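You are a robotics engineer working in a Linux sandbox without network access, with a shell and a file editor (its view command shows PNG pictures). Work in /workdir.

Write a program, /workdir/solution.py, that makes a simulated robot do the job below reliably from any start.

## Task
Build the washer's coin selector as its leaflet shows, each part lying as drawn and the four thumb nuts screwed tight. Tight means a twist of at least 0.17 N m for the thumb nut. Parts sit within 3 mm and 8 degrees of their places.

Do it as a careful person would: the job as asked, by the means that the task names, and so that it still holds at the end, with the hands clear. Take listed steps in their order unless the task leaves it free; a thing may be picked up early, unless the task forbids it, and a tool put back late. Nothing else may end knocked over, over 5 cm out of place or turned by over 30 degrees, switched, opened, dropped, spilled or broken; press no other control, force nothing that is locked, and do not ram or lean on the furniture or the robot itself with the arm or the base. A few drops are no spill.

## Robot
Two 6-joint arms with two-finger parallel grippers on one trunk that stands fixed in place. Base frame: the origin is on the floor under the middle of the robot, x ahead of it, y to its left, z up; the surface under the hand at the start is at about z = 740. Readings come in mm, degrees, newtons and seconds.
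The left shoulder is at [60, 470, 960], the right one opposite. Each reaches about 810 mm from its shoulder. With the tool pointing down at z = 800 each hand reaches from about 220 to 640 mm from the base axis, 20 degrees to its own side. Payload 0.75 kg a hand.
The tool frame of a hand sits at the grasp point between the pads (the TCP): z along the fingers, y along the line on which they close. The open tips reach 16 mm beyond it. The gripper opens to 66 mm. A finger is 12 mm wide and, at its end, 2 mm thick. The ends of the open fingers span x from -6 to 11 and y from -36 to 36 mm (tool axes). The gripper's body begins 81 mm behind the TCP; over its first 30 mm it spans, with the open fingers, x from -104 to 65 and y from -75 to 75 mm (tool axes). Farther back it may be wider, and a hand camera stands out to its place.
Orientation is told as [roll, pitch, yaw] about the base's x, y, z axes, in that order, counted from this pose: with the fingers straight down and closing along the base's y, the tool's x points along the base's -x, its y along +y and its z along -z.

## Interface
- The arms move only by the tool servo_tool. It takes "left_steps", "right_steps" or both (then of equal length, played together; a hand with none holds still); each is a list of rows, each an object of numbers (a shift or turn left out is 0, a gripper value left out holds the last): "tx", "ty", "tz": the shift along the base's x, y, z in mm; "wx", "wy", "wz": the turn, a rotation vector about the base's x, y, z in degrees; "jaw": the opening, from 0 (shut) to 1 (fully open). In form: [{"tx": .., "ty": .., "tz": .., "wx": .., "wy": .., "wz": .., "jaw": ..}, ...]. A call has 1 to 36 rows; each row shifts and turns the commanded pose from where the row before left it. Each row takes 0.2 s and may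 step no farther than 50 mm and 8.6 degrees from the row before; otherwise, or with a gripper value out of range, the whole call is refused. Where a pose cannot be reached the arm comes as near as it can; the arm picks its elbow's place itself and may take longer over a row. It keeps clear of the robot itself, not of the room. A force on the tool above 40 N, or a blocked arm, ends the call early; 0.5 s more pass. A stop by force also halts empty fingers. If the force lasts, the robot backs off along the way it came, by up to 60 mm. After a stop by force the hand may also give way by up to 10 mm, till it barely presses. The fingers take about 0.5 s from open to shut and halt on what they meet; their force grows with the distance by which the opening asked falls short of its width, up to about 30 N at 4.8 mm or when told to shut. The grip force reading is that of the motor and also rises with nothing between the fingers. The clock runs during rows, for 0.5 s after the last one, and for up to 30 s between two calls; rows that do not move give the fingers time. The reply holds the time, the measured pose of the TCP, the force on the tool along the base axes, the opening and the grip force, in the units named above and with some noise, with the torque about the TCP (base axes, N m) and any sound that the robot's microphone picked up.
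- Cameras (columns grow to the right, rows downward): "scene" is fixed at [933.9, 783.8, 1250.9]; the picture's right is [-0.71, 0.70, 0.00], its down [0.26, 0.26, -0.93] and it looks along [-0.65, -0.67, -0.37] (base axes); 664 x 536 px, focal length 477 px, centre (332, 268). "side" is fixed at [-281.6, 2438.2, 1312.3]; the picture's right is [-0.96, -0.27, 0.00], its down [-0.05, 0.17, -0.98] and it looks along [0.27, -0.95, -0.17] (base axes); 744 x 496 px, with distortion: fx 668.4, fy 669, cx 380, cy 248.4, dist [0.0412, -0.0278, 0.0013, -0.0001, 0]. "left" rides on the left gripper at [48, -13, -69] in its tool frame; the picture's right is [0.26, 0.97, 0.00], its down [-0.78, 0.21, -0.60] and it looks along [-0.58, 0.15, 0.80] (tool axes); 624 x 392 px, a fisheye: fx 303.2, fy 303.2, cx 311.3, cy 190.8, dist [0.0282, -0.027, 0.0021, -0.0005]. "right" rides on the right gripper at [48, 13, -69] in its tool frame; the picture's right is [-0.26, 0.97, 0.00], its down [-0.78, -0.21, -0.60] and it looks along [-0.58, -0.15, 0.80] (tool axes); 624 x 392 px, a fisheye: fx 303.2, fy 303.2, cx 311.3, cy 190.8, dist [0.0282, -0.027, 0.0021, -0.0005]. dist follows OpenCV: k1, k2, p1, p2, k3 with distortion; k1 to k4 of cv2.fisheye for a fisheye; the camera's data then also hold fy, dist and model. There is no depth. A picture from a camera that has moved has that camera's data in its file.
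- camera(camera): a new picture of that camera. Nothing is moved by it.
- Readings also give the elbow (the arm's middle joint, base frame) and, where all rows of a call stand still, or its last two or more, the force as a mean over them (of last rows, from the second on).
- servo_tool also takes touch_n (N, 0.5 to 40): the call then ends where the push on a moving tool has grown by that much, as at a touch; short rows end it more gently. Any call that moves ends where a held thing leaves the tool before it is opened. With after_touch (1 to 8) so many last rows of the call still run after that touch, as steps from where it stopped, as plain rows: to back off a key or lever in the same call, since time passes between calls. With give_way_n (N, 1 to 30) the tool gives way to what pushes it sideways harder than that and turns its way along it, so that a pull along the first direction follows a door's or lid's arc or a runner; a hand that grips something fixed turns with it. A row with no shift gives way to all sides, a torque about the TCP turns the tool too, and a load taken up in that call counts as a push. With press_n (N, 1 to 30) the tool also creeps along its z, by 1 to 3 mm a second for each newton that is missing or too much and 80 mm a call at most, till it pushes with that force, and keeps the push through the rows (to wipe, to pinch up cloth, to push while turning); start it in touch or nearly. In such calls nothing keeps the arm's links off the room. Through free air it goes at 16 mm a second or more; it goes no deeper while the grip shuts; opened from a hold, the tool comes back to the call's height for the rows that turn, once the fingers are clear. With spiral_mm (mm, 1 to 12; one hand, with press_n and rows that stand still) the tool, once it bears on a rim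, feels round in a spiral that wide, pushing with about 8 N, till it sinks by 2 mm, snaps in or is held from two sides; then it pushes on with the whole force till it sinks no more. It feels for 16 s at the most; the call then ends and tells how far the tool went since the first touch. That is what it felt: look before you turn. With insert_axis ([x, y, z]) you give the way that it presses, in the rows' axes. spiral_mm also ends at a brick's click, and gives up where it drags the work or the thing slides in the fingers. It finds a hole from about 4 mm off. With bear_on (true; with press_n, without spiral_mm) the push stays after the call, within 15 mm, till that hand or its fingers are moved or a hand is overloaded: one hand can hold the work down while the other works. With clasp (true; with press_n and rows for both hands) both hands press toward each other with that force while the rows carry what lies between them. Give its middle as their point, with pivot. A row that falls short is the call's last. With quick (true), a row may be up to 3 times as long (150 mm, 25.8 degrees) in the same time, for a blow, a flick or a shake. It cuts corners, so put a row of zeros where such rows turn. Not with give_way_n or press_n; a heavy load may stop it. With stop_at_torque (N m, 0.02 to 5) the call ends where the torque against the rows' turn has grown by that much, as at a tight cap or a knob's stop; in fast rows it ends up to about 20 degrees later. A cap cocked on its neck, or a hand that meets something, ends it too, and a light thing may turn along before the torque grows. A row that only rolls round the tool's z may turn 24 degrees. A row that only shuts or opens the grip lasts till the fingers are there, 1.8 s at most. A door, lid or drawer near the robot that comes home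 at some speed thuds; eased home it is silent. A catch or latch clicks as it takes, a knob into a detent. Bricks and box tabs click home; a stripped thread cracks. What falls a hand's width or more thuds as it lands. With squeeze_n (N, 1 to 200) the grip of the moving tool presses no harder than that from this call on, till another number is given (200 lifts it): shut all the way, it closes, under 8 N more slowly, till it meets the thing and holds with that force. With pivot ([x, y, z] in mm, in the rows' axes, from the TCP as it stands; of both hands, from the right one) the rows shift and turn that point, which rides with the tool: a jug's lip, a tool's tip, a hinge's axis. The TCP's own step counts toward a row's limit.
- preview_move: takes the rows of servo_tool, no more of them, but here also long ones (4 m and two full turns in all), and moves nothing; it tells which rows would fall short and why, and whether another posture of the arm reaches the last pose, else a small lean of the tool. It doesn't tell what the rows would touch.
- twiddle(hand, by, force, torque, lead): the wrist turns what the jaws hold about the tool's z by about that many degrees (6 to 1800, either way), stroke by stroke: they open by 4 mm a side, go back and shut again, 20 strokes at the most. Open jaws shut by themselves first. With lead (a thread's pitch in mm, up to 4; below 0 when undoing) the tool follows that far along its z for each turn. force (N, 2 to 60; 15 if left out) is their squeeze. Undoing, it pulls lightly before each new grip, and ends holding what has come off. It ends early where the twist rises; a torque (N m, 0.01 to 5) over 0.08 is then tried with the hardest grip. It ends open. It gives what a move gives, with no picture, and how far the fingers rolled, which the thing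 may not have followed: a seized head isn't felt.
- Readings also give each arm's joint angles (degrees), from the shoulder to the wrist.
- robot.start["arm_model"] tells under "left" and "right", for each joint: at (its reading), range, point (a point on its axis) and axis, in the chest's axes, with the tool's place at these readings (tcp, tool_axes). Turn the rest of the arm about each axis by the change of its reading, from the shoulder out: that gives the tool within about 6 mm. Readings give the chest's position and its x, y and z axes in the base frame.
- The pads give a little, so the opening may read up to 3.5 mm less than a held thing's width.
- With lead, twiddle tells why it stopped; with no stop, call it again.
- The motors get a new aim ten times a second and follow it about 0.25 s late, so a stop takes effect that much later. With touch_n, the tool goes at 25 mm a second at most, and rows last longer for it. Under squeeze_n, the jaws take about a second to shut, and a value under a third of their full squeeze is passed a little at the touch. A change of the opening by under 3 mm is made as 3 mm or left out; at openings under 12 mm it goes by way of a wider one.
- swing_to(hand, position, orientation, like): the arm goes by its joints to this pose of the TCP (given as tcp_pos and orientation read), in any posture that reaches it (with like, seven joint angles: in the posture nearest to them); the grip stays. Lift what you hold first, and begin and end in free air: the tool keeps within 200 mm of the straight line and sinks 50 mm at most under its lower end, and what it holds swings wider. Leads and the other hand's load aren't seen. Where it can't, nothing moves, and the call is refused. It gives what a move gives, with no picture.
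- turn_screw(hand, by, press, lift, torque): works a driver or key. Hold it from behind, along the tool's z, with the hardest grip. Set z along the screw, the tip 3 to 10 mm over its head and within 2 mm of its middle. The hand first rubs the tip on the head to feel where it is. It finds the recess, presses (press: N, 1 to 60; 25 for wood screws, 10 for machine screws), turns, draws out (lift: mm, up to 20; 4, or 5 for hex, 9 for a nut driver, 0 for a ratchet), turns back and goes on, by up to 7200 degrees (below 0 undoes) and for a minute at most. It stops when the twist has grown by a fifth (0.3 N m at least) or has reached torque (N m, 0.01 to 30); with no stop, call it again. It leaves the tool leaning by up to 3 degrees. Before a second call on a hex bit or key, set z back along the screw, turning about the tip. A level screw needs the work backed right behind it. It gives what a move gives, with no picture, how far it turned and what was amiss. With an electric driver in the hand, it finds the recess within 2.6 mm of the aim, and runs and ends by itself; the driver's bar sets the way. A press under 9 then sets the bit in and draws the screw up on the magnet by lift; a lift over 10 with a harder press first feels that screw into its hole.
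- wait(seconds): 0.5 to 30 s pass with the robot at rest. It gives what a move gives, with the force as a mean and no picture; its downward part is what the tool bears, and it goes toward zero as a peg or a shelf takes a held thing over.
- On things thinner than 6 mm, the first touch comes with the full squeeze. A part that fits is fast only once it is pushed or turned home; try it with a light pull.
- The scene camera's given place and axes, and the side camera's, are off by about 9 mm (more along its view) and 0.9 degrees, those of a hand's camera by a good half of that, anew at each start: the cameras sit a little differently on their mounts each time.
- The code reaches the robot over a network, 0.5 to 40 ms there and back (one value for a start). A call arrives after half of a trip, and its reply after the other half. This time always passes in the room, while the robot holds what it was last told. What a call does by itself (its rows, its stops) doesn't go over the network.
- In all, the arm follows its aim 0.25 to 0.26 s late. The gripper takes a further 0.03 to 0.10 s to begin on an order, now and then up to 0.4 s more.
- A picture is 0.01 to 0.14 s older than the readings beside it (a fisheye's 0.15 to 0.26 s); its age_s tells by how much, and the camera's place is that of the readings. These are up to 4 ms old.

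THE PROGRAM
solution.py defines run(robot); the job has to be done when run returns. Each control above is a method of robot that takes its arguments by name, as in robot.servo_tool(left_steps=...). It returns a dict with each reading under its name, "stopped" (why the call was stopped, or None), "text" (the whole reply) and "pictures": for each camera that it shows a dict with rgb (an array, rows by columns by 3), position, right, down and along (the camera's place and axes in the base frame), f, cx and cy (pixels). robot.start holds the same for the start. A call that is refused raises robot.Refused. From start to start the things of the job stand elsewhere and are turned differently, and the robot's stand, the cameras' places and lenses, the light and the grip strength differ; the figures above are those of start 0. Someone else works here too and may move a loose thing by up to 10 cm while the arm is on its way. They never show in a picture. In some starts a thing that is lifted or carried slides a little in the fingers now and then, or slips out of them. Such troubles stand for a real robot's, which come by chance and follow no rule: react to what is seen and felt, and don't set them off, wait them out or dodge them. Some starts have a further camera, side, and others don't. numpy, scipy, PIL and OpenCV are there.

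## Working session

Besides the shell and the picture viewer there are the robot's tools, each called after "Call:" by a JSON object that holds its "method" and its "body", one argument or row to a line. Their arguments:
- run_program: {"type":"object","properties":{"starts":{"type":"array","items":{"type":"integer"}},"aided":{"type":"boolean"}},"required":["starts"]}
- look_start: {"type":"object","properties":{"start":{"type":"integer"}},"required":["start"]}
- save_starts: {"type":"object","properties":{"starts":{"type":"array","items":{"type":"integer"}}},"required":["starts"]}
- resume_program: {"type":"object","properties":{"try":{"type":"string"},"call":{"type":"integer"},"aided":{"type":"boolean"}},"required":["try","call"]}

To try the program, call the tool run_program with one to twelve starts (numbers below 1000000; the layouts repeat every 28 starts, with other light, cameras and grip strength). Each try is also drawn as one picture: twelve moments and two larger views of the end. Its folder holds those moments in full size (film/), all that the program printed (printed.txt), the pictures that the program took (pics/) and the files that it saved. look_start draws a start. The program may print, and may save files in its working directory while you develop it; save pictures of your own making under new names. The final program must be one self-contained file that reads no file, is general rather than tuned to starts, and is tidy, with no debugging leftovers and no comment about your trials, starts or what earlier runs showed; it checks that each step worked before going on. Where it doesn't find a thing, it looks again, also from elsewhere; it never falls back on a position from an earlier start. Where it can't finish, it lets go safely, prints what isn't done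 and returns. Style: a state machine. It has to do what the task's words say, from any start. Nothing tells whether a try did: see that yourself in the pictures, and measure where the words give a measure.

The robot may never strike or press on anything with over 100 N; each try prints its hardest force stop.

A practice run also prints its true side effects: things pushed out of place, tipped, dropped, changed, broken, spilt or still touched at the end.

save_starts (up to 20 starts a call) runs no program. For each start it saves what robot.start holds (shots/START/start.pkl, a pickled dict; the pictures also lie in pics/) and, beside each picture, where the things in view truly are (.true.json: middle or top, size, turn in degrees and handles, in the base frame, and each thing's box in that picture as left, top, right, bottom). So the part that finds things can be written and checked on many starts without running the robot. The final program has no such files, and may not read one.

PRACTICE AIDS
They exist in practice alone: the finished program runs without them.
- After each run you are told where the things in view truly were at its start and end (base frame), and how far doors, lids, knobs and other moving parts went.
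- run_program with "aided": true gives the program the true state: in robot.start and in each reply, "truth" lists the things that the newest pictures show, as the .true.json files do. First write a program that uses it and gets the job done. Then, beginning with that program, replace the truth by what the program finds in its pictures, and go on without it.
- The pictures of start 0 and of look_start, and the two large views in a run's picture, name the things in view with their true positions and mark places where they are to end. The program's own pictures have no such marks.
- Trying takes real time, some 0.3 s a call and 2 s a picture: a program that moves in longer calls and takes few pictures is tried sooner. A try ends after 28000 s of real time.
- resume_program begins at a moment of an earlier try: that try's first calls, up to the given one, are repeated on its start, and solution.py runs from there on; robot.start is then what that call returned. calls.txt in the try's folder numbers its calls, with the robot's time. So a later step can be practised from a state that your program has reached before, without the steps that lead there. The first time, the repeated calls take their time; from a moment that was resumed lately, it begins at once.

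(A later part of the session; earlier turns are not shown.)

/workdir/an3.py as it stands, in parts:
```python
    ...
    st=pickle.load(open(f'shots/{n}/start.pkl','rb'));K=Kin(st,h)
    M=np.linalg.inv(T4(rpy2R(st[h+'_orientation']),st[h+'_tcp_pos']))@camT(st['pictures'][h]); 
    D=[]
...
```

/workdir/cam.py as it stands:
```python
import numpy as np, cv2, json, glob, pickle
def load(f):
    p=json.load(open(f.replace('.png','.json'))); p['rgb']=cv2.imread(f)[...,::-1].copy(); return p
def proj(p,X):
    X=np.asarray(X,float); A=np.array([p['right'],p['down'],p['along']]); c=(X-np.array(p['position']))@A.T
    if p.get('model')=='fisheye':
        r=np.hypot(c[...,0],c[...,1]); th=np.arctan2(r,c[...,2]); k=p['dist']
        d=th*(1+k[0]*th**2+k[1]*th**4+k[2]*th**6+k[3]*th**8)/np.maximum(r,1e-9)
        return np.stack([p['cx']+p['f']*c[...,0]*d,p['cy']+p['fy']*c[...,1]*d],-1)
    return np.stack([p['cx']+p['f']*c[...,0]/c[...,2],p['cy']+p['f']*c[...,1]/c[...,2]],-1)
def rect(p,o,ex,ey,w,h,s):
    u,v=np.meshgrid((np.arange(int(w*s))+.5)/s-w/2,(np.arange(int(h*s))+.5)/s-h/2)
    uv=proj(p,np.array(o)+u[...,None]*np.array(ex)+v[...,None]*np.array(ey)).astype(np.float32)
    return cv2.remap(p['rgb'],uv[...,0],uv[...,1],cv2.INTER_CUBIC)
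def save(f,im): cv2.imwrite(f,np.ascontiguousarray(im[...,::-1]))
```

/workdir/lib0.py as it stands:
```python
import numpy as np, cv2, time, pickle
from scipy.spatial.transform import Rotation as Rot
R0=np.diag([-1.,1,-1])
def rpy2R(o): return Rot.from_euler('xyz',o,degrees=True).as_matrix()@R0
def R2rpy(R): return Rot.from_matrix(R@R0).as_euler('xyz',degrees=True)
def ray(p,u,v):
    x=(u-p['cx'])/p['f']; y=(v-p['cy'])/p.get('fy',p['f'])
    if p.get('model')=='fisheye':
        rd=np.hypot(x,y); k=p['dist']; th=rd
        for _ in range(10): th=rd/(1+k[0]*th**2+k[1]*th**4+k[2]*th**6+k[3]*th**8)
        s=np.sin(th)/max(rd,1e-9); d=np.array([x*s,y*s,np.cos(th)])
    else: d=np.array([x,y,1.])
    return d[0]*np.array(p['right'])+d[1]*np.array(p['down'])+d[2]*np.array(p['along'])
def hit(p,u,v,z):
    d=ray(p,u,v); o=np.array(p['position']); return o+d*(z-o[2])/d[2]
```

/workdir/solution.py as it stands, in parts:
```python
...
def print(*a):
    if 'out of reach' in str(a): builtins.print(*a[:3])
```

View /workdir/pics/m1.png

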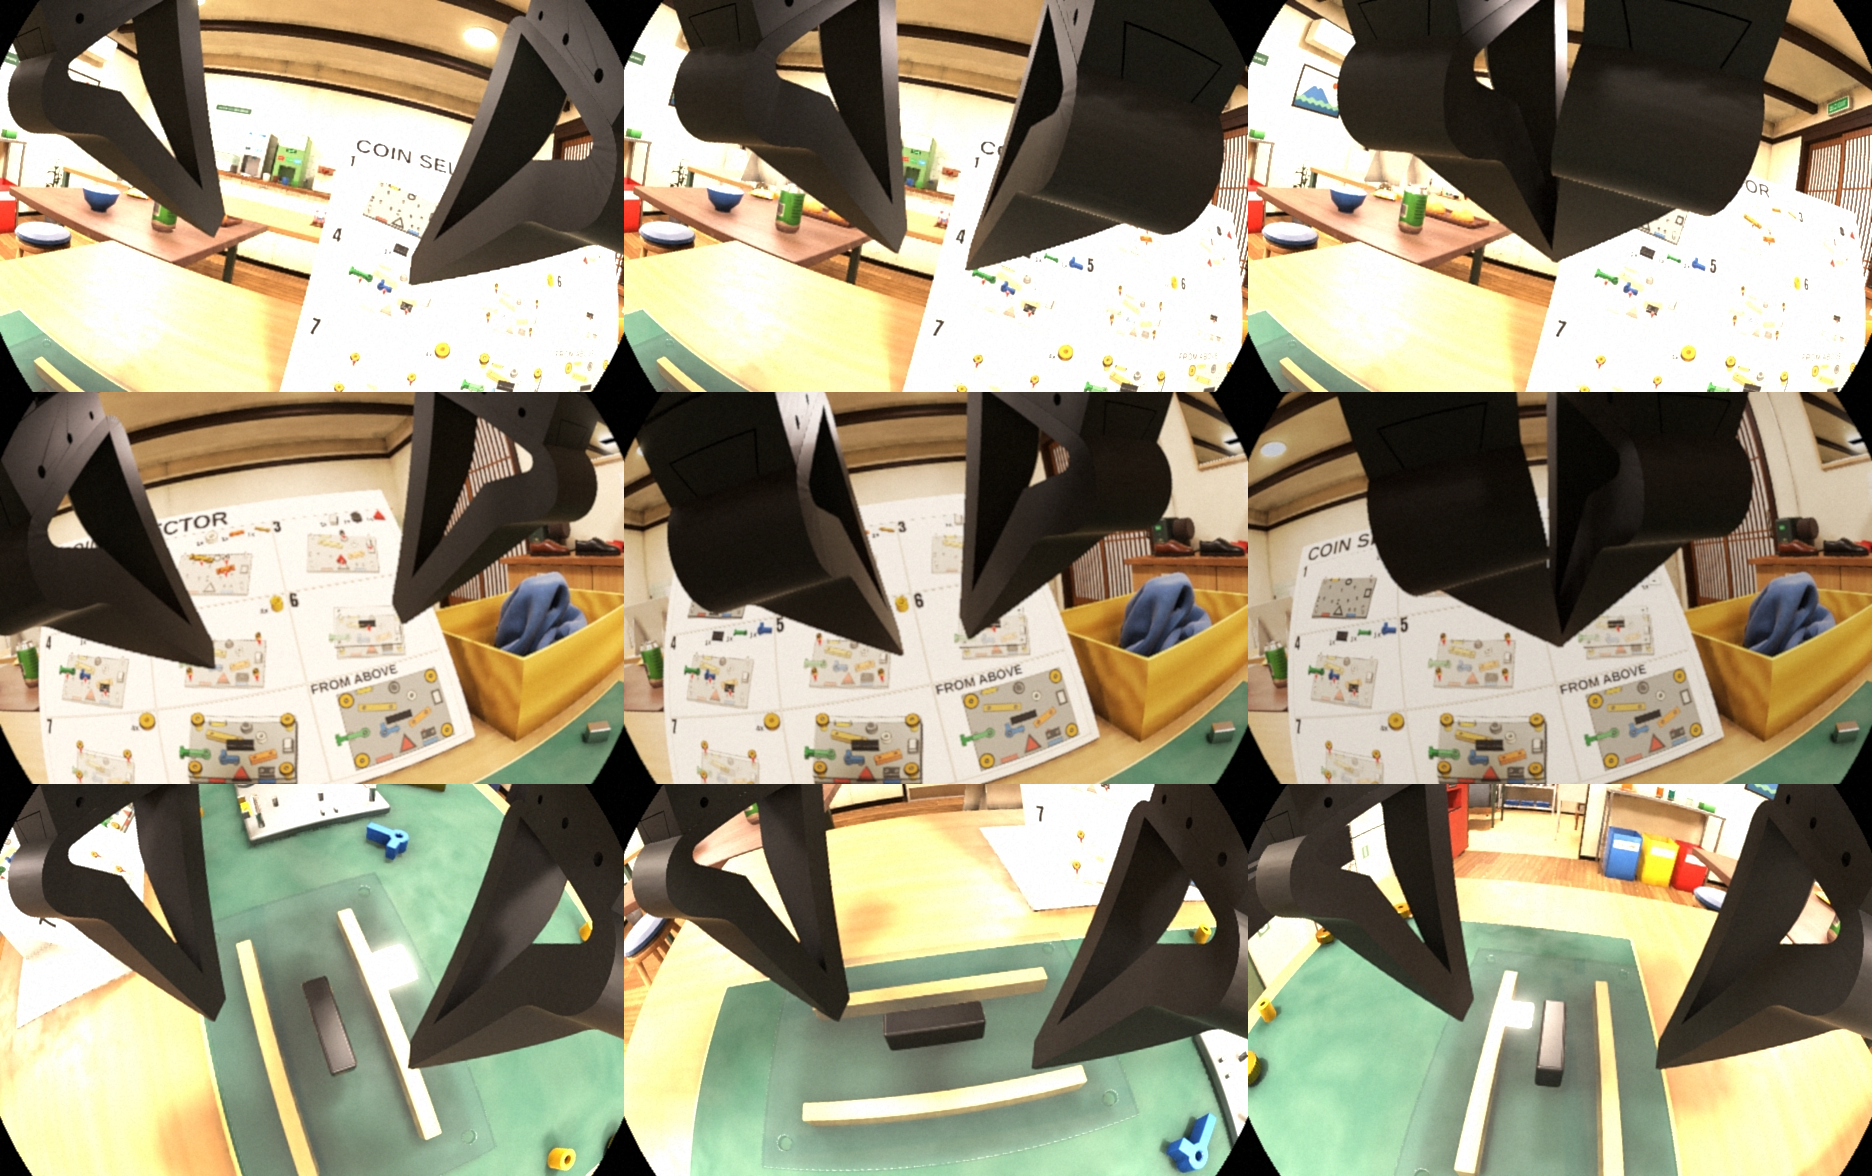

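```bash
cd /workdir
python3 - <<'E'
from cam import *
log=pickle.load(open('runs/010_start25/log.pkl','rb'))
F=[r['pictures'][r['tag'][1]]['rgb'] for n,k,r in log if 'tag' in r and r['tag'][0]=='finger']
def show(im,z=1.5):
    im=(255*(im/255.)**.55).astype(np.uint8);im=cv2.resize(im,None,fx=z,fy=z,interpolation=cv2.INTER_CUBIC)[int(90*z):]
    for u in range(0,624,50): cv2.line(im,(int(u*z),0),(int(u*z),999),(255,0,0),1);cv2.putText(im,str(u),(int(u*z)+2,12),0,.45,(255,0,0))
    for v in range(100,392,50): cv2.line(im,(0,int((v-90)*z)),(999,int((v-90)*z)),(255,0,0),1);cv2.putText(im,str(v),(2,int((v-90)*z)-2),0,.45,(255,0,0))
    return im
save('pics/m1.png',np.vstack([np.hstack([show(F[i]) for i in r]) for r in((4,5),(6,7))]))
E
```

```text
(no output)
```

View /workdir/pics/m1.png

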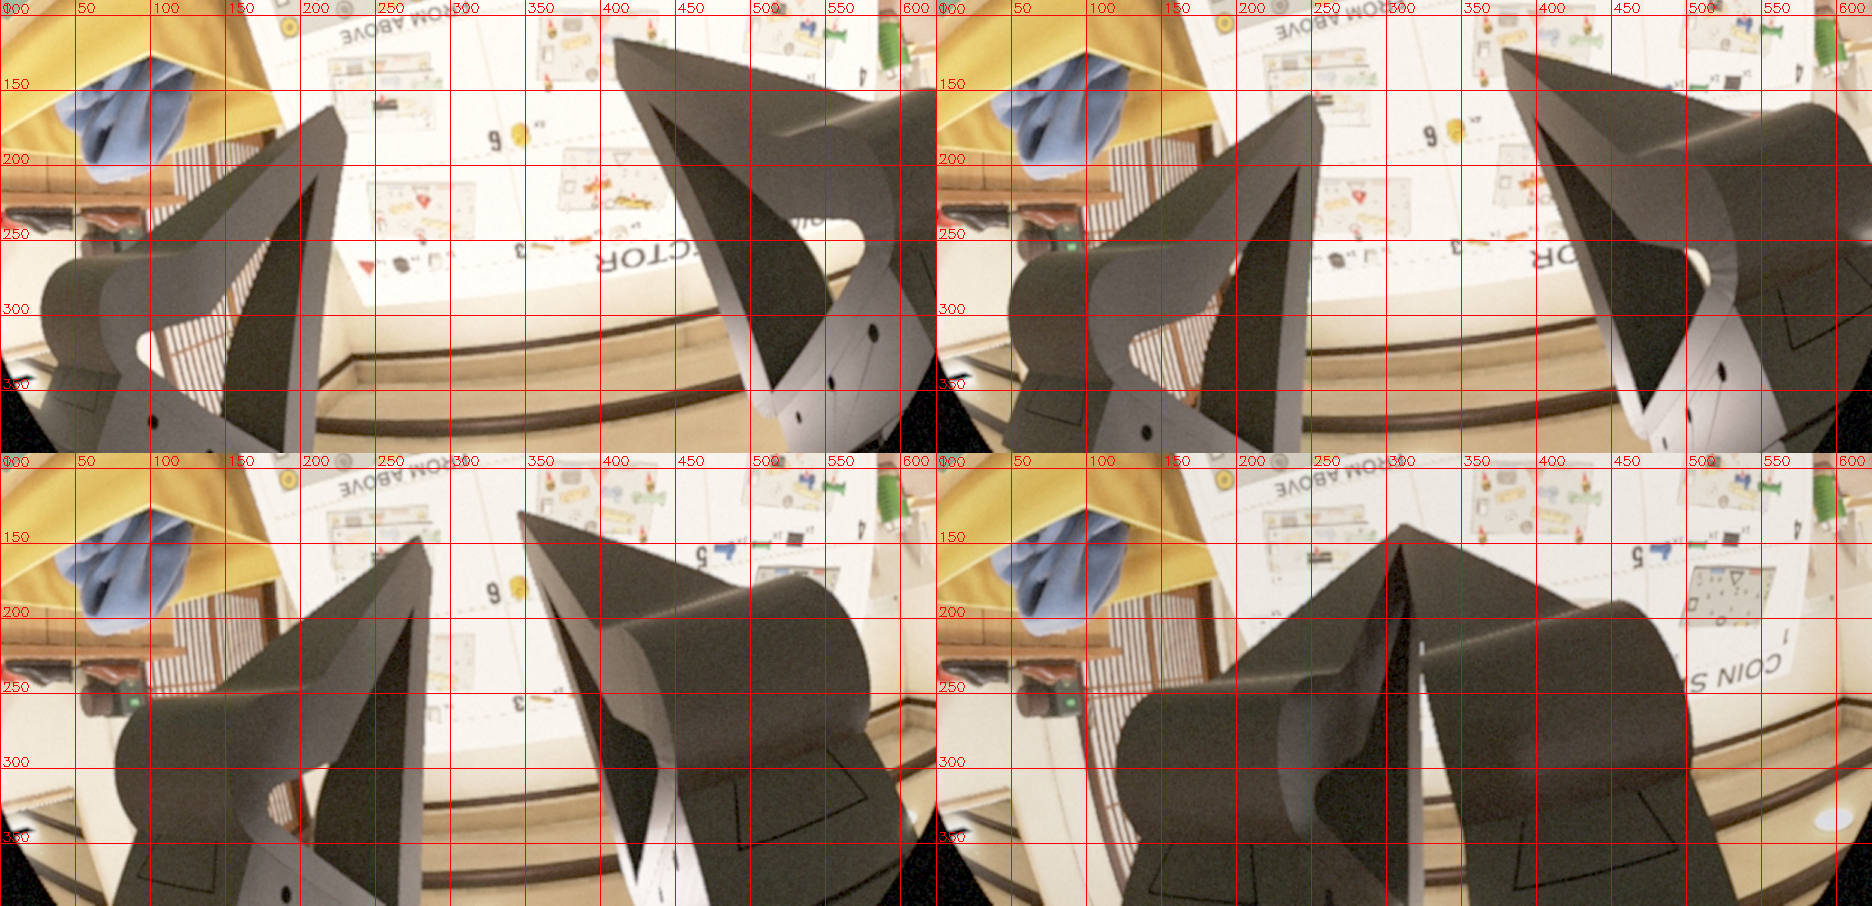

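```bash
cd /workdir; cat > an4.py <<'E'
from lib0 import *
np.set_printoptions(precision=2,suppress=True,linewidth=200)
Ms={}
for h in('left','right'):
    A=[];B=[]
    for n in range(28):
        st=pickle.load(open(f'shots/{n}/start.pkl','rb'));p=st['pictures'][h];R=rpy2R(st[h+'_orientation'])
        A.append(R.T@np.array([p['right'],p['down'],p['along']]).T);B.append(R.T@(p['position']-np.array(st[h+'_tcp_pos'])))
    print(h,np.mean(A,0).round(4).tolist(),np.std(A,0).max(),np.mean(B,0),np.std(B,0));Ms[h]=(np.mean(A,0),np.mean(B,0))
R,t=Ms['right'];p=dict(p,right=R[:,0],down=R[:,1],along=R[:,2])
def tri(name,s,obs):
    A=np.zeros((3,3));b=np.zeros(3);L=[]
    for w,(u,v) in obs.items():
        d=ray(p,u,v);M=np.eye(3)-np.outer(d,d);o=t-[0,s*w/2,0];A+=M;b+=M@o;L.append((M,o))
    X=np.linalg.solve(A,b);print(name,s,X,[round(float(np.linalg.norm(M@(X-o))),2) for M,o in L])
tri('tipnear',-1,{66:(221,160.5),44:(250,153),22:(279,145),0:(309,138)})
tri('tipnear',1,{66:(409,116),44:(377,122),22:(344,129),0:(310,137)})
tri('tipfar',-1,{66:(231,179),44:(258,173),22:(288,166)})
tri('apex',-1,{66:(212,205),44:(243,198),22:(276,190)})
tri('apex',1,{66:(433,158),44:(397,165)})
tri('junc',1,{66:(517,180),44:(461,192),22:(399,207),0:(323,225)})
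tri('junc',-1,{66:(140,257),44:(165,252),22:(220,246),0:(272,237)})
tri('outer',1,{66:(585,158),44:(546,167),22:(494,178),0:(431,193)})
tri('outer',-1,{66:(88,262),44:(107,257),22:(143,248),0:(190,240)})
tri('faredge',-1,{66:(209,391),44:(243,391),22:(280,391),0:(322,391)})
tri('hole',-1,{66:(102,371),44:(140,378),22:(190,384)})
tri('hole',1,{66:(582,312),44:(523,337),22:(450,361)})
tri('bulge_end_in',1,{44:(532,292),22:(452,310),0:(348,337)})
tri('bulge_end_out',1,{22:(577,277),0:(504,303)})
tri('bulge_end_out',-1,{66:(38,335),44:(58,337),22:(92,340),0:(136,346)})
tri('bulge_side',-1,{66:(27,295),44:(48,295),22:(76,297),0:(119,300)})
E
python3 an4.py
```

```text
left [[0.256, -0.7756, -0.5769], [0.9667, 0.2055, 0.1527], [0.0001, -0.5968, 0.8024]] 0.001260950163287135 [ 47.78 -12.6  -69.44] [0.87 0.7  0.39]
right [[-0.2561, -0.7758, -0.5767], [0.9667, -0.2055, -0.1528], [0.0001, -0.5966, 0.8026]] 0.001021806332076411 [ 47.85  12.64 -69.46] [0.33 0.38 0.16]
tipnear -1 [ 3.28  0.2  22.75] [0.26, 0.28, 0.2, 0.17]
tipnear 1 [ 5.03  1.06 19.66] [0.19, 0.12, 0.2, 0.19]
tipfar -1 [-4.18  1.29 20.52] [0.14, 0.18, 0.14]
apex -1 [-1.63 -0.38  3.29] [0.12, 0.08, 0.16]
apex 1 [-2.24  3.21  3.8 ] [0.1, 0.1]
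junc 1 [ 16.18   6.55 -34.48] [0.32, 0.25, 0.69, 0.56]
junc -1 [ 12.28  -4.22 -31.04] [1.14, 1.6, 0.42, 0.21]
outer 1 [ 16.65  23.94 -33.48] [0.33, 0.22, 0.25, 0.18]
outer -1 [ 15.69 -19.46 -32.83] [1.31, 1.02, 0.66, 0.64]
faredge -1 [-30.03  -5.3  -46.47] [0.16, 0.29, 0.29, 0.39]
hole -1 [  7.49  -6.46 -56.73] [0.05, 0.02, 0.04]
hole 1 [  7.27   9.54 -56.44] [0.06, 0.09, 0.03]
bulge_end_in 1 [ 16.91   8.8  -54.3 ] [0.42, 0.7, 0.3]
bulge_end_out 1 [ 16.67  26.56 -54.78] [0.12, 0.12]
bulge_end_out -1 [ 16.89 -21.5  -55.06] [0.75, 0.44, 0.45, 0.29]
bulge_side -1 [ 22.44 -22.78 -49.67] [0.19, 0.32, 0.24, 0.51]
```

```bash
mkdir -p /workdir/src; cd /workdir; cat > src/a_geometry.py <<'E'
"""Builds the washer's coin selector as its leaflet shows.

Lengths are in mm and angles in degrees, except joint vectors, which are in radians. A pose is a 4 x 4 matrix.
"""
import os

os.environ.setdefault("OPENBLAS_NUM_THREADS", "1")

import cv2
import numpy as np
from scipy.optimize import least_squares, linear_sum_assignment
from scipy.spatial import ConvexHull
from scipy.spatial.transform import Rotation

# ------------------------------------------------------------------------------------------------ poses

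EX, EY, EZ = np.eye(3)
TOOL_DOWN = np.diag([-1.0, 1.0, -1.0])


def unit(v):
    v = np.asarray(v, float)
    return v / np.maximum(np.linalg.norm(v, axis=-1, keepdims=True), 1e-9)


def spin(vector):
    """Rotation matrix of a rotation vector in degrees."""
    return cv2.Rodrigues(np.radians(np.asarray(vector, float)))[0]


def spin_vector(R):
    return Rotation.from_matrix(R).as_rotvec(degrees=True)


def angle(a, b):
    return float(np.degrees(np.arccos(np.clip(unit(a) @ unit(b), -1, 1))))


def heading(v):
    return float(np.degrees(np.arctan2(v[1], v[0])))


def wrap(degrees):
    return (degrees + 180) % 360 - 180


def pose(R=np.eye(3), t=(0, 0, 0)):
    T = np.eye(4)
    T[:3, :3], T[:3, 3] = R, t
    return T


def inverse(T):
    return pose(T[:3, :3].T, -T[:3, :3].T @ T[:3, 3])


def carry(T, points):
    return np.asarray(points, float) @ T[:3, :3].T + T[:3, 3]


def shifted(T, offset):
    return pose(T[:3, :3], T[:3, 3] + offset)


def turned(T, vector, about):
    R = spin(vector)
    return pose(R @ T[:3, :3], R @ (T[:3, 3] - about) + about)


def nudged(T, step):
    """T after a step of three turns about its own origin and three shifts."""
    return pose(spin(step[:3]) @ T[:3, :3], T[:3, 3] + step[3:])


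def step_between(A, B):
    """The step with which nudged() takes A to B."""
    return np.r_[spin_vector(B[:3, :3] @ A[:3, :3].T), B[:3, 3] - A[:3, 3]]


def aligning(a, b):
    """The smallest rotation that takes direction a to direction b."""
    axis = np.cross(a, b)
    if np.linalg.norm(axis) < 1e-6:
        axis = np.cross(a, EY if abs(a[1]) < 0.9 else EX)
    return spin(unit(axis) * angle(a, b))


def stiffness(turn_sd, shift_sd, axes=np.eye(3)):
    """Weights of a pose prior whose standard deviations are given along the columns of axes."""
    W = np.zeros((6, 6))
    W[:3, :3] = axes.T / np.broadcast_to(turn_sd, 3)[:, None]
    W[3:, 3:] = axes.T / np.broadcast_to(shift_sd, 3)[:, None]
    return W


# ------------------------------------------------------------------------------------------------ shapes

class Solid:
    """A convex body, kept as its corners and its bounding planes."""

    def __init__(self, corners):
        self.corners = np.asarray(corners, float)
        self.planes = np.unique(ConvexHull(self.corners).equations.round(4), axis=0)
        self.middle = (self.corners.min(0) + self.corners.max(0)) / 2
        self.reach = np.linalg.norm(self.corners - self.middle, axis=1).max()

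    def distance(self, points):
        """Distance from the surface, negative inside; too small beside corners."""
        return (points @ self.planes[:, :3].T + self.planes[:, 3]).max(-1)

    def hides(self, eye, points, margin):
        start = self.planes[:, :3] @ eye + self.planes[:, 3] - margin
        slope = (points - eye) @ self.planes[:, :3].T
        cut = -start / np.where(np.abs(slope) < 1e-9, 1e-9, slope)
        enter = np.where(slope < 0, cut, 0).max(1)
        leave = np.where(slope >= 0, cut, 1).min(1)
        return np.maximum(enter, 0) < np.minimum(leave, 1)


def edge_samples(a, b, n1, n2, radius, spacing):
    """Rows of (corner point, tangent, the two faces' normals, rounding radius, side) along a straight edge."""
    a, b = np.asarray(a, float), np.asarray(b, float)
    count = max(1, int(np.linalg.norm(b - a) / spacing))
    share = (np.arange(count) + 0.75) / (count + 0.5)
    rest = np.r_[unit(b - a), n1, n2, radius, 0]
    return np.c_[a + share[:, None] * (b - a), np.tile(rest, (count, 1))]


def ring_samples(u, v, r, z, up, outward, radius, spacing):
    count = max(12, int(2 * np.pi * r / spacing))
    a = np.arange(count) * 2 * np.pi / count
    out = np.c_[np.cos(a), np.sin(a), 0 * a]
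    return np.c_[out * r + [u, v, z], np.cross(EZ, out), np.tile(EZ * up, (count, 1)), out * outward,
                 np.full(count, radius), np.zeros(count)]


class Prism(Solid):
    """An upright prism over a convex outline that runs anticlockwise."""

    def __init__(self, outline, z0, z1, radius=0.3, spacing=2.0):
        ring = np.c_[np.asarray(outline, float), np.zeros(len(outline))]
        super().__init__(np.r_[ring + z0 * EZ, ring + z1 * EZ])
        following = np.roll(ring, -1, 0)
        out = unit(np.cross(following - ring, EZ))
        rows = []
        for a, b, n, before in zip(ring, following, out, np.roll(out, 1, 0)):
            rows += [edge_samples(a + z1 * EZ, b + z1 * EZ, EZ, n, radius, spacing),
                     edge_samples(a + z0 * EZ, b + z0 * EZ, -EZ, n, radius, spacing),
                     edge_samples(a + z0 * EZ, a + z1 * EZ, before, n, radius, spacing)]
        self.edges = np.vstack(rows)


class Cylinder(Solid):
    def __init__(self, u, v, r, z0, z1, radius=0.3, spacing=2.0):
        a = np.arange(16) * np.pi / 8
        ring = np.c_[u + r * np.cos(a), v + r * np.sin(a), 0 * a]
        super().__init__(np.r_[ring + z0 * EZ, ring + z1 * EZ])
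        flank = edge_samples([u, v, z0], [u, v, z1], 0 * EZ, 0 * EZ, r, spacing)
        side = np.eye(14)[13]
        self.edges = np.vstack([ring_samples(u, v, r, z1, 1, 1, radius, spacing),
                                ring_samples(u, v, r, z0, -1, 1, radius, spacing), flank + side, flank - side])


def rectangle(u, v, width, depth):
    return np.array([[-1, -1], [1, -1], [1, 1], [-1, 1]]) * [width / 2, depth / 2] + [u, v]


def block(u, v, width, depth, z0, z1, **style):
    return Prism(rectangle(u, v, width, depth), z0, z1, **style)


def bore(u, v, diameter, z0, z1):
    """The two rims of a through hole."""
    return np.r_[ring_samples(u, v, diameter / 2, z1, 1, -1, 0.2, 1.3),
                 ring_samples(u, v, diameter / 2, z0, -1, -1, 0.2, 1.3)]


def painted(outline, z, spacing=2.5):
    """The border of a flat mark on a top face."""
    ring = np.c_[outline, np.full(len(outline), z)]
    return np.vstack([edge_samples(a, b, EZ, EZ, 0, spacing) for a, b in zip(ring, np.roll(ring, -1, 0))])


class Shape:
    """A rigid thing made of convex solids, with the edges by which it is found in pictures."""

    def __init__(self, solids, marks=(), plain=()):
        self.solids = list(solids) + list(plain)
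        rows = []
        for solid in solids:
            E = solid.edges
            probes = [E[:, :3] + 0.3 * (E[:, 6:9] - E[:, 9:12]), E[:, :3] + 0.3 * (E[:, 9:12] - E[:, 6:9])]
            buried = np.zeros(len(E), bool)
            for other in self.solids:
                if other is not solid:
                    buried |= (other.distance(probes[1]) < 0) | (other.distance(E[:, :3]) < -0.1)
            rows.append(E[~buried])
        self.edges = np.vstack(rows + list(marks))
        self.corners = np.vstack([solid.corners for solid in self.solids])
        self.reach = np.linalg.norm(self.corners, axis=1).max()

    def distance(self, points):
        return np.min([solid.distance(points) for solid in self.solids], axis=0)

    def hides(self, eye, points, margin=0.0):
        hidden = np.zeros(len(points), bool)
        way = unit(points - eye)
        for solid in self.solids:
            offset = solid.middle - eye
            near = offset @ offset - (way @ offset) ** 2 < (solid.reach + margin + 0.1) ** 2
            near &= ~hidden
            if near.any():
                hidden[near] = solid.hides(eye, points[near], margin)
        return hidden

    def outline(self, eye):
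        """For an eye in the shape's frame: each edge sample's seen point, its outward direction where it is a
        silhouette (else zero), and whether the shape itself leaves it visible."""
        E = self.edges
        corner, tangent, n1, n2, radius, side = E[:, :3], E[:, 3:6], E[:, 6:9], E[:, 9:12], E[:, 12:13], E[:, 13]
        to_eye = unit(eye - corner)
        sees1, sees2 = (n1 * to_eye).sum(1) > 0, (n2 * to_eye).sum(1) > 0
        across = unit(np.cross(tangent, to_eye))
        across *= np.where(side != 0, side, np.sign((across * (n1 + n2)).sum(1)))[:, None]
        silhouette = (sees1 != sees2) | (side != 0)
        centre = corner - radius * (n1 + n2) / np.maximum(1 + (n1 * n2).sum(1, keepdims=True), 0.2)
        points = centre + radius * np.where(silhouette[:, None], across, unit(n1 + n2))
        probe = np.where((side != 0)[:, None], points + 0.1 * across, corner + 0.1 * (n1 + n2))
        visible = sees1 | sees2 | (side != 0)
        visible[visible] = ~self.hides(eye, probe[visible])
        return points, across * silhouette[:, None], visible


E
cat > src/c_vision.py <<'E'
# ------------------------------------------------------------------------------------------------ pictures

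class Picture:
    """A picture of a hand camera. `camera` is its pose; `blockers` lists (shape, pose, margin) that may hide things."""

    BINS = 8

    def __init__(self, data, camera, blockers=()):
        self.rgb = data["rgb"]
        self.camera, self.blockers = camera, list(blockers)
        self.focal = np.array([data["f"], data.get("fy", data["f"])])
        self.centre = np.array([data["cx"], data["cy"]])
        self.dist = np.asarray(data["dist"], float)[:4]
        self.size = np.array(self.rgb.shape[1::-1])
        self.smooth = cv2.GaussianBlur(self.rgb.astype(np.float32), (0, 0), 0.7)
        steps = np.linalg.norm(self.smooth[2::3, ::3] - self.smooth[:-2:3, ::3], axis=2) / 2
        self.faint = max(2.0, 2.5 * float(np.percentile(steps[steps > 0], 35)))
        self._responses = None

    @property
    def eye(self):
        return self.camera[:3, 3]

    def _stretch(self, theta):
        t, k = theta * theta, self.dist
        return 1 + t * (k[0] + t * (k[1] + t * (k[2] + t * k[3])))

    def project(self, points):
        c = (points - self.eye) @ self.camera[:3, :3]
        r = np.maximum(np.hypot(c[..., 0], c[..., 1]), 1e-9)
        theta = np.minimum(np.arctan2(r, c[..., 2]), 1.5)
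        return self.centre + self.focal * c[..., :2] * (theta * self._stretch(theta) / r)[..., None]

    def rays(self, pixels):
        xy = (np.asarray(pixels, float) - self.centre) / self.focal
        r = np.maximum(np.linalg.norm(xy, axis=-1, keepdims=True), 1e-9)
        theta = r
        for _ in range(6):
            theta = r / self._stretch(theta)
        return np.concatenate([xy * np.sin(theta) / r, np.cos(theta)], -1) @ self.camera[:3, :3].T

    def onto(self, pixels, z):
        """Where the pixels' rays meet the level plane at height z."""
        way = self.rays(pixels)
        return self.eye + way * (z - self.eye[2]) / np.minimum(way[..., 2:], -0.02)

    def inside(self, pixels, border=4):
        lit = np.linalg.norm(pixels - self.centre, axis=-1) < 0.52 * self.size[0] - border
        return lit & (pixels >= border).all(-1) & (pixels < self.size - 1 - border).all(-1)

    def shows(self, points, pixels=None):
        seen = self.inside(self.project(points) if pixels is None else pixels)
        for shape, T, margin in self.blockers:
            if seen.any():
                back = inverse(T)
                seen[seen] = ~shape.hides(carry(back, self.eye), carry(back, points[seen]), margin)
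        return seen

    def colours(self, pixels):
        grid = np.asarray(pixels, np.float32).reshape(-1, np.shape(pixels)[-2], 2)
        found = cv2.remap(self.smooth, grid, None, cv2.INTER_LINEAR, borderMode=cv2.BORDER_REPLICATE)
        return found.reshape(np.shape(pixels)[:-1] + (3,))

    def responses(self):
        """For each of BINS directions, how clearly an edge runs across that direction within a pixel or so."""
        if self._responses is None:
            image = cv2.GaussianBlur(self.smooth, (0, 0), 0.7)
            gx, gy = (cv2.Sobel(image, cv2.CV_32F, dx, 1 - dx, scale=0.125) for dx in (1, 0))
            xx, yy, xy = (gx * gx).sum(2), (gy * gy).sum(2), (gx * gy).sum(2)
            power = np.sqrt((xx - yy) ** 2 + 4 * xy ** 2) + 1e-6
            strength = power / (power + self.faint ** 2)
            crest = strength * np.sqrt(power / cv2.dilate(power, np.ones((5, 5))))
            maps = []
            for k in range(self.BINS):
                double = 2 * np.pi * k / self.BINS
                along = np.maximum(((xx - yy) * np.cos(double) + 2 * xy * np.sin(double)) / power, 0)
                maps.append(cv2.dilate((crest * along * along).astype(np.float32), np.ones((3, 3))))
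            self._responses = np.array(maps)
        return self._responses

    def trace(self, shape, T):
        """The visible edge samples of a shape: points, pixels, normals (outward on silhouettes), silhouette flags."""
        points, outward, visible = shape.outline(carry(inverse(T), self.eye))
        points = carry(T, points[visible])
        pixels = self.project(points)
        seen = self.shows(points, pixels)
        points, pixels, outward = points[seen], pixels[seen], outward[visible][seen] @ T[:3, :3].T
        along = self.project(points + 0.2 * shape.edges[visible, 3:6][seen] @ T[:3, :3].T) - pixels
        normals = unit(along[:, ::-1] * [-1, 1])
        flip = ((self.project(points + 0.2 * outward) - pixels) * normals).sum(1) < 0
        normals[flip] *= -1
        return points, pixels, normals, outward.any(1)

    def nearest_edges(self, pixels, normals, span):
        """Along each normal, the offset of the likeliest edge within span pixels, and how clear it is (0 to 1)."""
        s = np.arange(-span - 1, span + 1.01, 0.5)
        grid = pixels[:, None] + s[None, :, None] * normals[:, None]
        side = normals[:, None, ::-1] * [-1.2, 1.2]
        before, middle, after = (self.colours(grid + k * side) for k in (-1, 0, 1))
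        profile = (before + middle + after) / 3
        slope = np.linalg.norm(profile[:, 2:] - profile[:, :-2], axis=2)
        lengthwise = np.linalg.norm(after - before, axis=2)[:, 2:-2] / 2.4
        peak, s = slope[:, 1:-1], s[2:-2]
        clear = peak ** 2 / (peak ** 2 + self.faint ** 2 + 4 * lengthwise ** 2)
        clear *= (peak >= slope[:, :-2]) & (peak > slope[:, 2:])
        worth = clear * np.sqrt(peak / (peak.max(1, keepdims=True) + 1e-6)) * np.exp(-2 * (s / span) ** 2)
        i, j = np.arange(len(pixels)), worth.argmax(1)
        a, b, c = slope[i, j], slope[i, j + 1], slope[i, j + 2]
        return s[j] + np.clip(0.25 * (a - c) / np.minimum(a - 2 * b + c, -1e-6), -0.3, 0.3), clear[i, j]

    def best_shift(self, shape, T, span):
        """Slides the shape's edges over the picture by up to span pixels. Returns the best score and pose."""
        _, pixels, normals, _ = self.trace(shape, T)
        if len(pixels) < 12:
            return 0.0, T
        every = max(1, len(pixels) // 90)
        bins = np.round(np.arctan2(normals[:, 1], normals[:, 0]) * self.BINS / np.pi).astype(int) % self.BINS
        steps = np.arange(-span, span + 1, 1 if span <= 8 else 2)
        u, v = (np.clip(pixels[::every, k, None].round().astype(int) + steps, 0, self.size[k] - 1) for k in (0, 1))
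        scores = self.responses()[bins[::every, None, None], v[:, :, None], u[:, None, :]].mean(0)
        row, column = np.unravel_index(scores.argmax(), scores.shape)
        middle = pixels.mean(0)
        old, new = self.rays([middle, middle + [steps[column], steps[row]]])
        return float(scores[row, column]), shifted(T, (new - old) * np.linalg.norm(T[:3, 3] - self.eye))


class Fit:
    """A fitted pose with the share of its edges that the pictures confirm, their count, and its covariance."""

    def __init__(self, T, score=0.0, count=0, covariance=np.eye(6) * 1e4):
        self.T, self.score, self.count, self.covariance = T, score, count, covariance


def fit_pose(shape, pictures, T, weights, spans=(6, 4, 3, 2), expected=None):
    """Draws the shape's edges onto those of the pictures, held by a prior of the given weights about `expected`."""
    expected = T if expected is None else expected
    prior = weights.T @ weights
    result = Fit(T)
    for span in spans:
        seen = []
        for picture in pictures:
            points, pixels, normals, silhouette = picture.trace(shape, T)
            if len(points) >= 6:
                offsets, clear = picture.nearest_edges(pixels, normals, span)
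                slopes = np.stack([((picture.project(points + 0.05 * e) - pixels) * normals).sum(1) / 0.05
                                   for e in np.eye(3)], 1)
                J = np.c_[np.radians(np.cross(points - T[:3, 3], slopes)), slopes]
                seen.append((J, offsets, clear, np.where(silhouette, 1.0, 0.5)))
        if not seen:
            return Fit(T)
        J, offsets, clear, worth = (np.concatenate(column) for column in zip(*seen))
        noise = 0.4 * np.sqrt(max(1.0, len(J) / 40))
        off_prior, step = step_between(expected, T), np.zeros(6)
        for scale in (span / 2, span / 3, span / 4):
            w = worth * clear / (1 + ((offsets - J @ step) / max(scale, 0.6)) ** 2) / noise ** 2
            information = J.T @ (J * w[:, None]) + prior
            step = np.linalg.solve(information, J.T @ (w * offsets) - prior @ off_prior)
        T = nudged(T, step)
        agree = clear * np.exp(-0.5 * ((offsets - J @ step) / 0.9) ** 2)
        result = Fit(T, float(agree @ worth / worth.sum()), len(J), np.linalg.inv(information))
    return result


E
cat > dev.py <<'E'
"""exec the sources into this namespace + drawing helpers"""
import glob as _g, pickle, json, time, sys, glob
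for _f in sorted(_g.glob('/workdir/src/*.py')): exec(compile(open(_f).read(),_f,'exec'))
np.set_printoptions(precision=2,suppress=True,linewidth=200)
def save(f,im): cv2.imwrite(f,np.ascontiguousarray(im[...,::-1]))
def loadpic(f):
    p=json.load(open(f.replace('.png','.json'))); p['rgb']=cv2.imread(f)[...,::-1].copy(); return p
def camT(p): return pose(Rotation.from_matrix(np.array([p['right'],p['down'],p['along']]).T).as_matrix(),p['position'])
def overlay(pic,items,z=2,crop=None,size=None,text=None,r=1.0):
    if crop is not None:
        (u,v),half=crop;z=size/(2*half);o=np.array([u-half,v-half])
        im=cv2.warpAffine(pic.rgb,np.array([[z,0,-o[0]*z],[0,z,-o[1]*z]]),(size,size),flags=cv2.INTER_CUBIC)
    else:
        o=np.array([-.5+.5/z]*2);im=cv2.resize(pic.rgb,None,fx=z,fy=z,interpolation=cv2.INTER_CUBIC)
    for shape,T in items:
        _,px,_,sil=pic.trace(shape,T)
        for p,s in zip(px,sil): cv2.circle(im,tuple(int(a) for a in (p-o)*z*16),int(16*r),(255,0,255) if s else (0,255,255),-1,cv2.LINE_AA,4)
    im=np.ascontiguousarray(im[::-1,::-1])
    if text:
        for i,l in enumerate(text.split('\n')): cv2.putText(im,l,(3,13+14*i),0,.45,(0,0,0),3);cv2.putText(im,l,(3,13+14*i),0,.45,(255,255,255),1)
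    return im
def sheet(ims,cols,f='/workdir/pics/m1.png'):
    ims=list(ims);ims+=[ims[0]*0]*(-len(ims)%cols);save(f,np.vstack([np.hstack(ims[i:i+cols]) for i in range(0,len(ims),cols)]))
E
cat > ba_parts.py <<'E'
from dev import *
def mk(name,g):
    g=type('G',(),g);h=7
    if name=='long coin ramp': return Shape([block(0,0,68,g.w,-h,h,radius=g.r)],[bore(s*g.d,0,g.b,-h,h) for s in(1,-1)])
    if name=='short coin ramp': return Shape([block(0,0,48,g.w,-h,h,radius=g.r)],[bore(s*g.d,0,g.b,-h,h) for s in(1,-1)])
    if name=='parting wedge': return Shape([Prism([(-13,-12),(13,-12),(0,g.t)],-h,h,radius=g.r)])
    if name=='brake magnet': return Shape([Cylinder(0,0,8,-h,g.t,radius=g.r)])
    if name=='gauge roller': return Shape([Cylinder(0,0,9,-h,g.t,radius=g.r)],[bore(0,0,g.b,-h,g.t)])
    if name=='cover spacer': return Shape([Cylinder(0,0,7,-8,g.t,radius=g.r)],[bore(0,0,g.b,-8,g.t)])
    if name=='bounce anvil': return Shape([block(0,0,g.w,22,-h,h,radius=g.r)])
    if name=='thumb nut': return Shape([Cylinder(0,0,12.4,g.z,6.5,radius=g.r),Cylinder(0,0,g.c,-6.5,g.z)],[bore(0,0,g.b,-6.5,6.5)])
    if name=='coin cradle': return Shape([Cylinder(-10,-4.5,g.R,-h,h,radius=g.r),block(4,-4.5,28,g.w,-h,g.t,radius=g.r),block(-10+g.o,-4.5+g.l/2,g.w2,g.l,-h,g.t2,radius=g.r)],[bore(-10,-4.5,g.b,-h,h)])
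    if name=='return lever': return Shape([Cylinder(g.u,0,g.R,-h,g.t0,radius=g.r),block(-1,0,46,g.w,-h,g.t,radius=g.r),block(-29+g.k/2,0,g.k,g.l,-h,h,radius=g.r2)],[bore(g.u,0,g.b,-h,g.t0)])
    if name=='counting switch': return Shape([block(0,-1.5,30,g.w,-h,h,radius=g.r),block(g.u,8,g.k,3,g.z0,g.z1)],[bore(s*g.d,-1.5+g.o,g.b,-h,h) for s in(1,-1)])
    if name=='selector cover': return Shape([block(0,0,g.l,g.w,g.z,11,radius=g.r)],[painted(rectangle(0,0,194,134),g.z,5)]+[ring_samples(a*83,b*53,g.b/2,g.z,1,-1,0,1.5) for a in(1,-1) for b in(1,-1)])
G={'long coin ramp':dict(w=12,d=24,b=5.8,r=.3),'short coin ramp':dict(w=12,d=15,b=5.8,r=.3),'parting wedge':dict(t=12,r=.2),'brake magnet':dict(t=7,r=.8),'gauge roller':dict(t=7,b=5.8,r=.4),'cover spacer':dict(t=8,b=7,r=.4),'bounce anvil':dict(w=14,r=.6),
 'thumb nut':dict(z=-2.5,c=7,b=5,r=.6),'coin cradle':dict(R=8,w=8,t=7,o=0,l=17,w2=8,t2=7,b=5.8,r=.4),'return lever':dict(u=22,R=7,t0=3,w=8,t=3,k=6,l=20,b=5.8,r=.4,r2=1),'counting switch':dict(w=16,u=-8,k=6,z0=-3,z1=3,d=9,o=0,b=5.8,r=.4),'selector cover':dict(l=50,w=12,z=-8,b=8,r=.8)}
def ba(mk,g,views,W,spans=(4,3,3,2)):
    """views: list of [pic,T,Texp]; joint fit of the parameters g"""
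    keys=list(g);g0=dict(g)
    for span in spans:
        S=mk(g);H=np.eye(len(keys))*.3;b=np.array([(g0[k]-g[k])*.3 for k in keys],float);Sd=[mk({**g,k:g[k]+.03}) for k in keys]
        for v in views:
            pic=v[0];f=fit_pose(S,[pic],v[1],W,(span,span),v[2]);v[1]=T=f.T;v[3:]=[f.score]
            if f.score<.35: continue
            pts,px,n,sil=pic.trace(S,T);off,cl=pic.nearest_edges(px,n,span);w=cl*np.where(sil,1,.5)/(1+(off/.7)**2)
            sl=np.stack([((pic.project(pts+.05*e)-px)*n).sum(1)/.05 for e in np.eye(3)],1);J=np.c_[np.radians(np.cross(pts-T[:3,3],sl)),sl]
            A=np.zeros((len(pts),len(keys)));eye=carry(inverse(T),pic.eye)
            for i,s in enumerate(Sd):
                q=carry(T,s.outline(eye)[0]);d=np.linalg.norm(pts[:,None]-q[None],axis=2);j=d.argmin(1);A[:,i]=np.where(d.min(1)<.09,((q[j]-pts)*sl).sum(1)/.03,0)
            C=np.linalg.inv(J.T@(J*w[:,None])+W.T@W*.5);D=A.T@(J*w[:,None]);H+=A.T@(A*w[:,None])-D@C@D.T;b+=A.T@(w*off)-D@C@(J.T@(w*off))
        for k,d in zip(keys,np.linalg.solve(H,b)): g[k]=max(g[k]+d,.05) if k[0]=='r' else g[k]+d
    return g
if __name__=='__main__':
    log=pickle.load(open('runs/010_start25/log.pkl','rb'));ims=[]
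    for name,g in G.items():
        g={k:v+.013 for k,v in g.items()};views=[];S=mk(name,g)
        for n,k,r in log:
            if 'tag' in r and r['tag'][0]==name:
                p=r['pictures'][r['tag'][1]];t=r['tag'][2];pic=Picture(p,camT(p));T0=pose(spin(EZ*t['yaw']),t['centre'])
                sc,T=max((pic.best_shift(S,shifted(T0,unit(T0[:3,3]-pic.eye)*d),70) for d in(-10,-5,0,5,10)),key=lambda a:a[0])
                if sc>.3: views.append([pic,fit_pose(S,[pic],T,stiffness(3,8)).T,T])
        g=ba(lambda g:mk(name,g),g,views,stiffness(3,10));S=mk(name,g)
        print(name,{k:round(float(v),2) for k,v in g.items()},[round(v[3],2) for v in views])
        for v in sorted(views,key=lambda v:-v[3])[:2]: ims.append(overlay(v[0],[(S,v[1])],crop=(v[0].project(v[1][:3,3]),min(S.reach,90)*1.1*303/np.linalg.norm(v[1][:3,3]-v[0].eye)),size=290))
    sheet(ims,6)
E
time python3 ba_parts.py
```

```text
long coin ramp {'w': 11.87, 'd': 24.13, 'b': 5.76, 'r': 0.05} [0.83, 0.91, 0.66, 0.85]
short coin ramp {'w': 12.31, 'd': 14.96, 'b': 5.48, 'r': 0.44} [0.94, 0.93, 0.92, 0.9]
parting wedge {'t': 12.0, 'r': 0.63} [0.84, 0.85, 0.87, 0.88]
brake magnet {'t': 6.2, 'r': 0.72} [0.7, 0.75, 0.88, 0.82]
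gauge roller {'t': 6.13, 'b': 5.18, 'r': 0.05} [0.96, 0.95, 0.89, 0.86]
cover spacer {'t': 7.21, 'b': 6.52, 'r': 0.05} [0.88, 0.86, 0.81, 0.86]
bounce anvil {'w': 14.59, 'r': 2.9} [0.6, 0.58, 0.55, 0.7]
thumb nut {'z': -2.4, 'c': 6.48, 'b': 5.56, 'r': 1.35} [0.81, 0.83, 0.79, 0.78]
coin cradle {'R': 8.07, 'w': 7.69, 't': 6.97, 'o': -0.06, 'l': 17.04, 'w2': 7.94, 't2': 6.87, 'b': 5.93, 'r': 0.27} [0.81, 0.8, 0.82, 0.77]
return lever {'u': 21.17, 'R': 7.86, 't0': 2.59, 'w': 8.24, 't': 2.35, 'k': 5.98, 'l': 20.68, 'b': 5.44, 'r': 0.05, 'r2': 0.83} [0.65, 0.5, 0.5]
counting switch {'w': 16.08, 'u': -7.99, 'k': 6.01, 'z0': -2.99, 'z1': 3.33, 'd': 8.95, 'o': 0.02, 'b': 5.39, 'r': 0.86} [0.75, 0.78, 0.34, 0.9]
selector cover {'l': 49.4, 'w': 12.34, 'z': -7.26, 'b': 7.43, 'r': 0.62} [0.58, 0.64, 0.65, 0.61]
real	0m4.911s
user	0m4.564s
sys	0m0.233s
```

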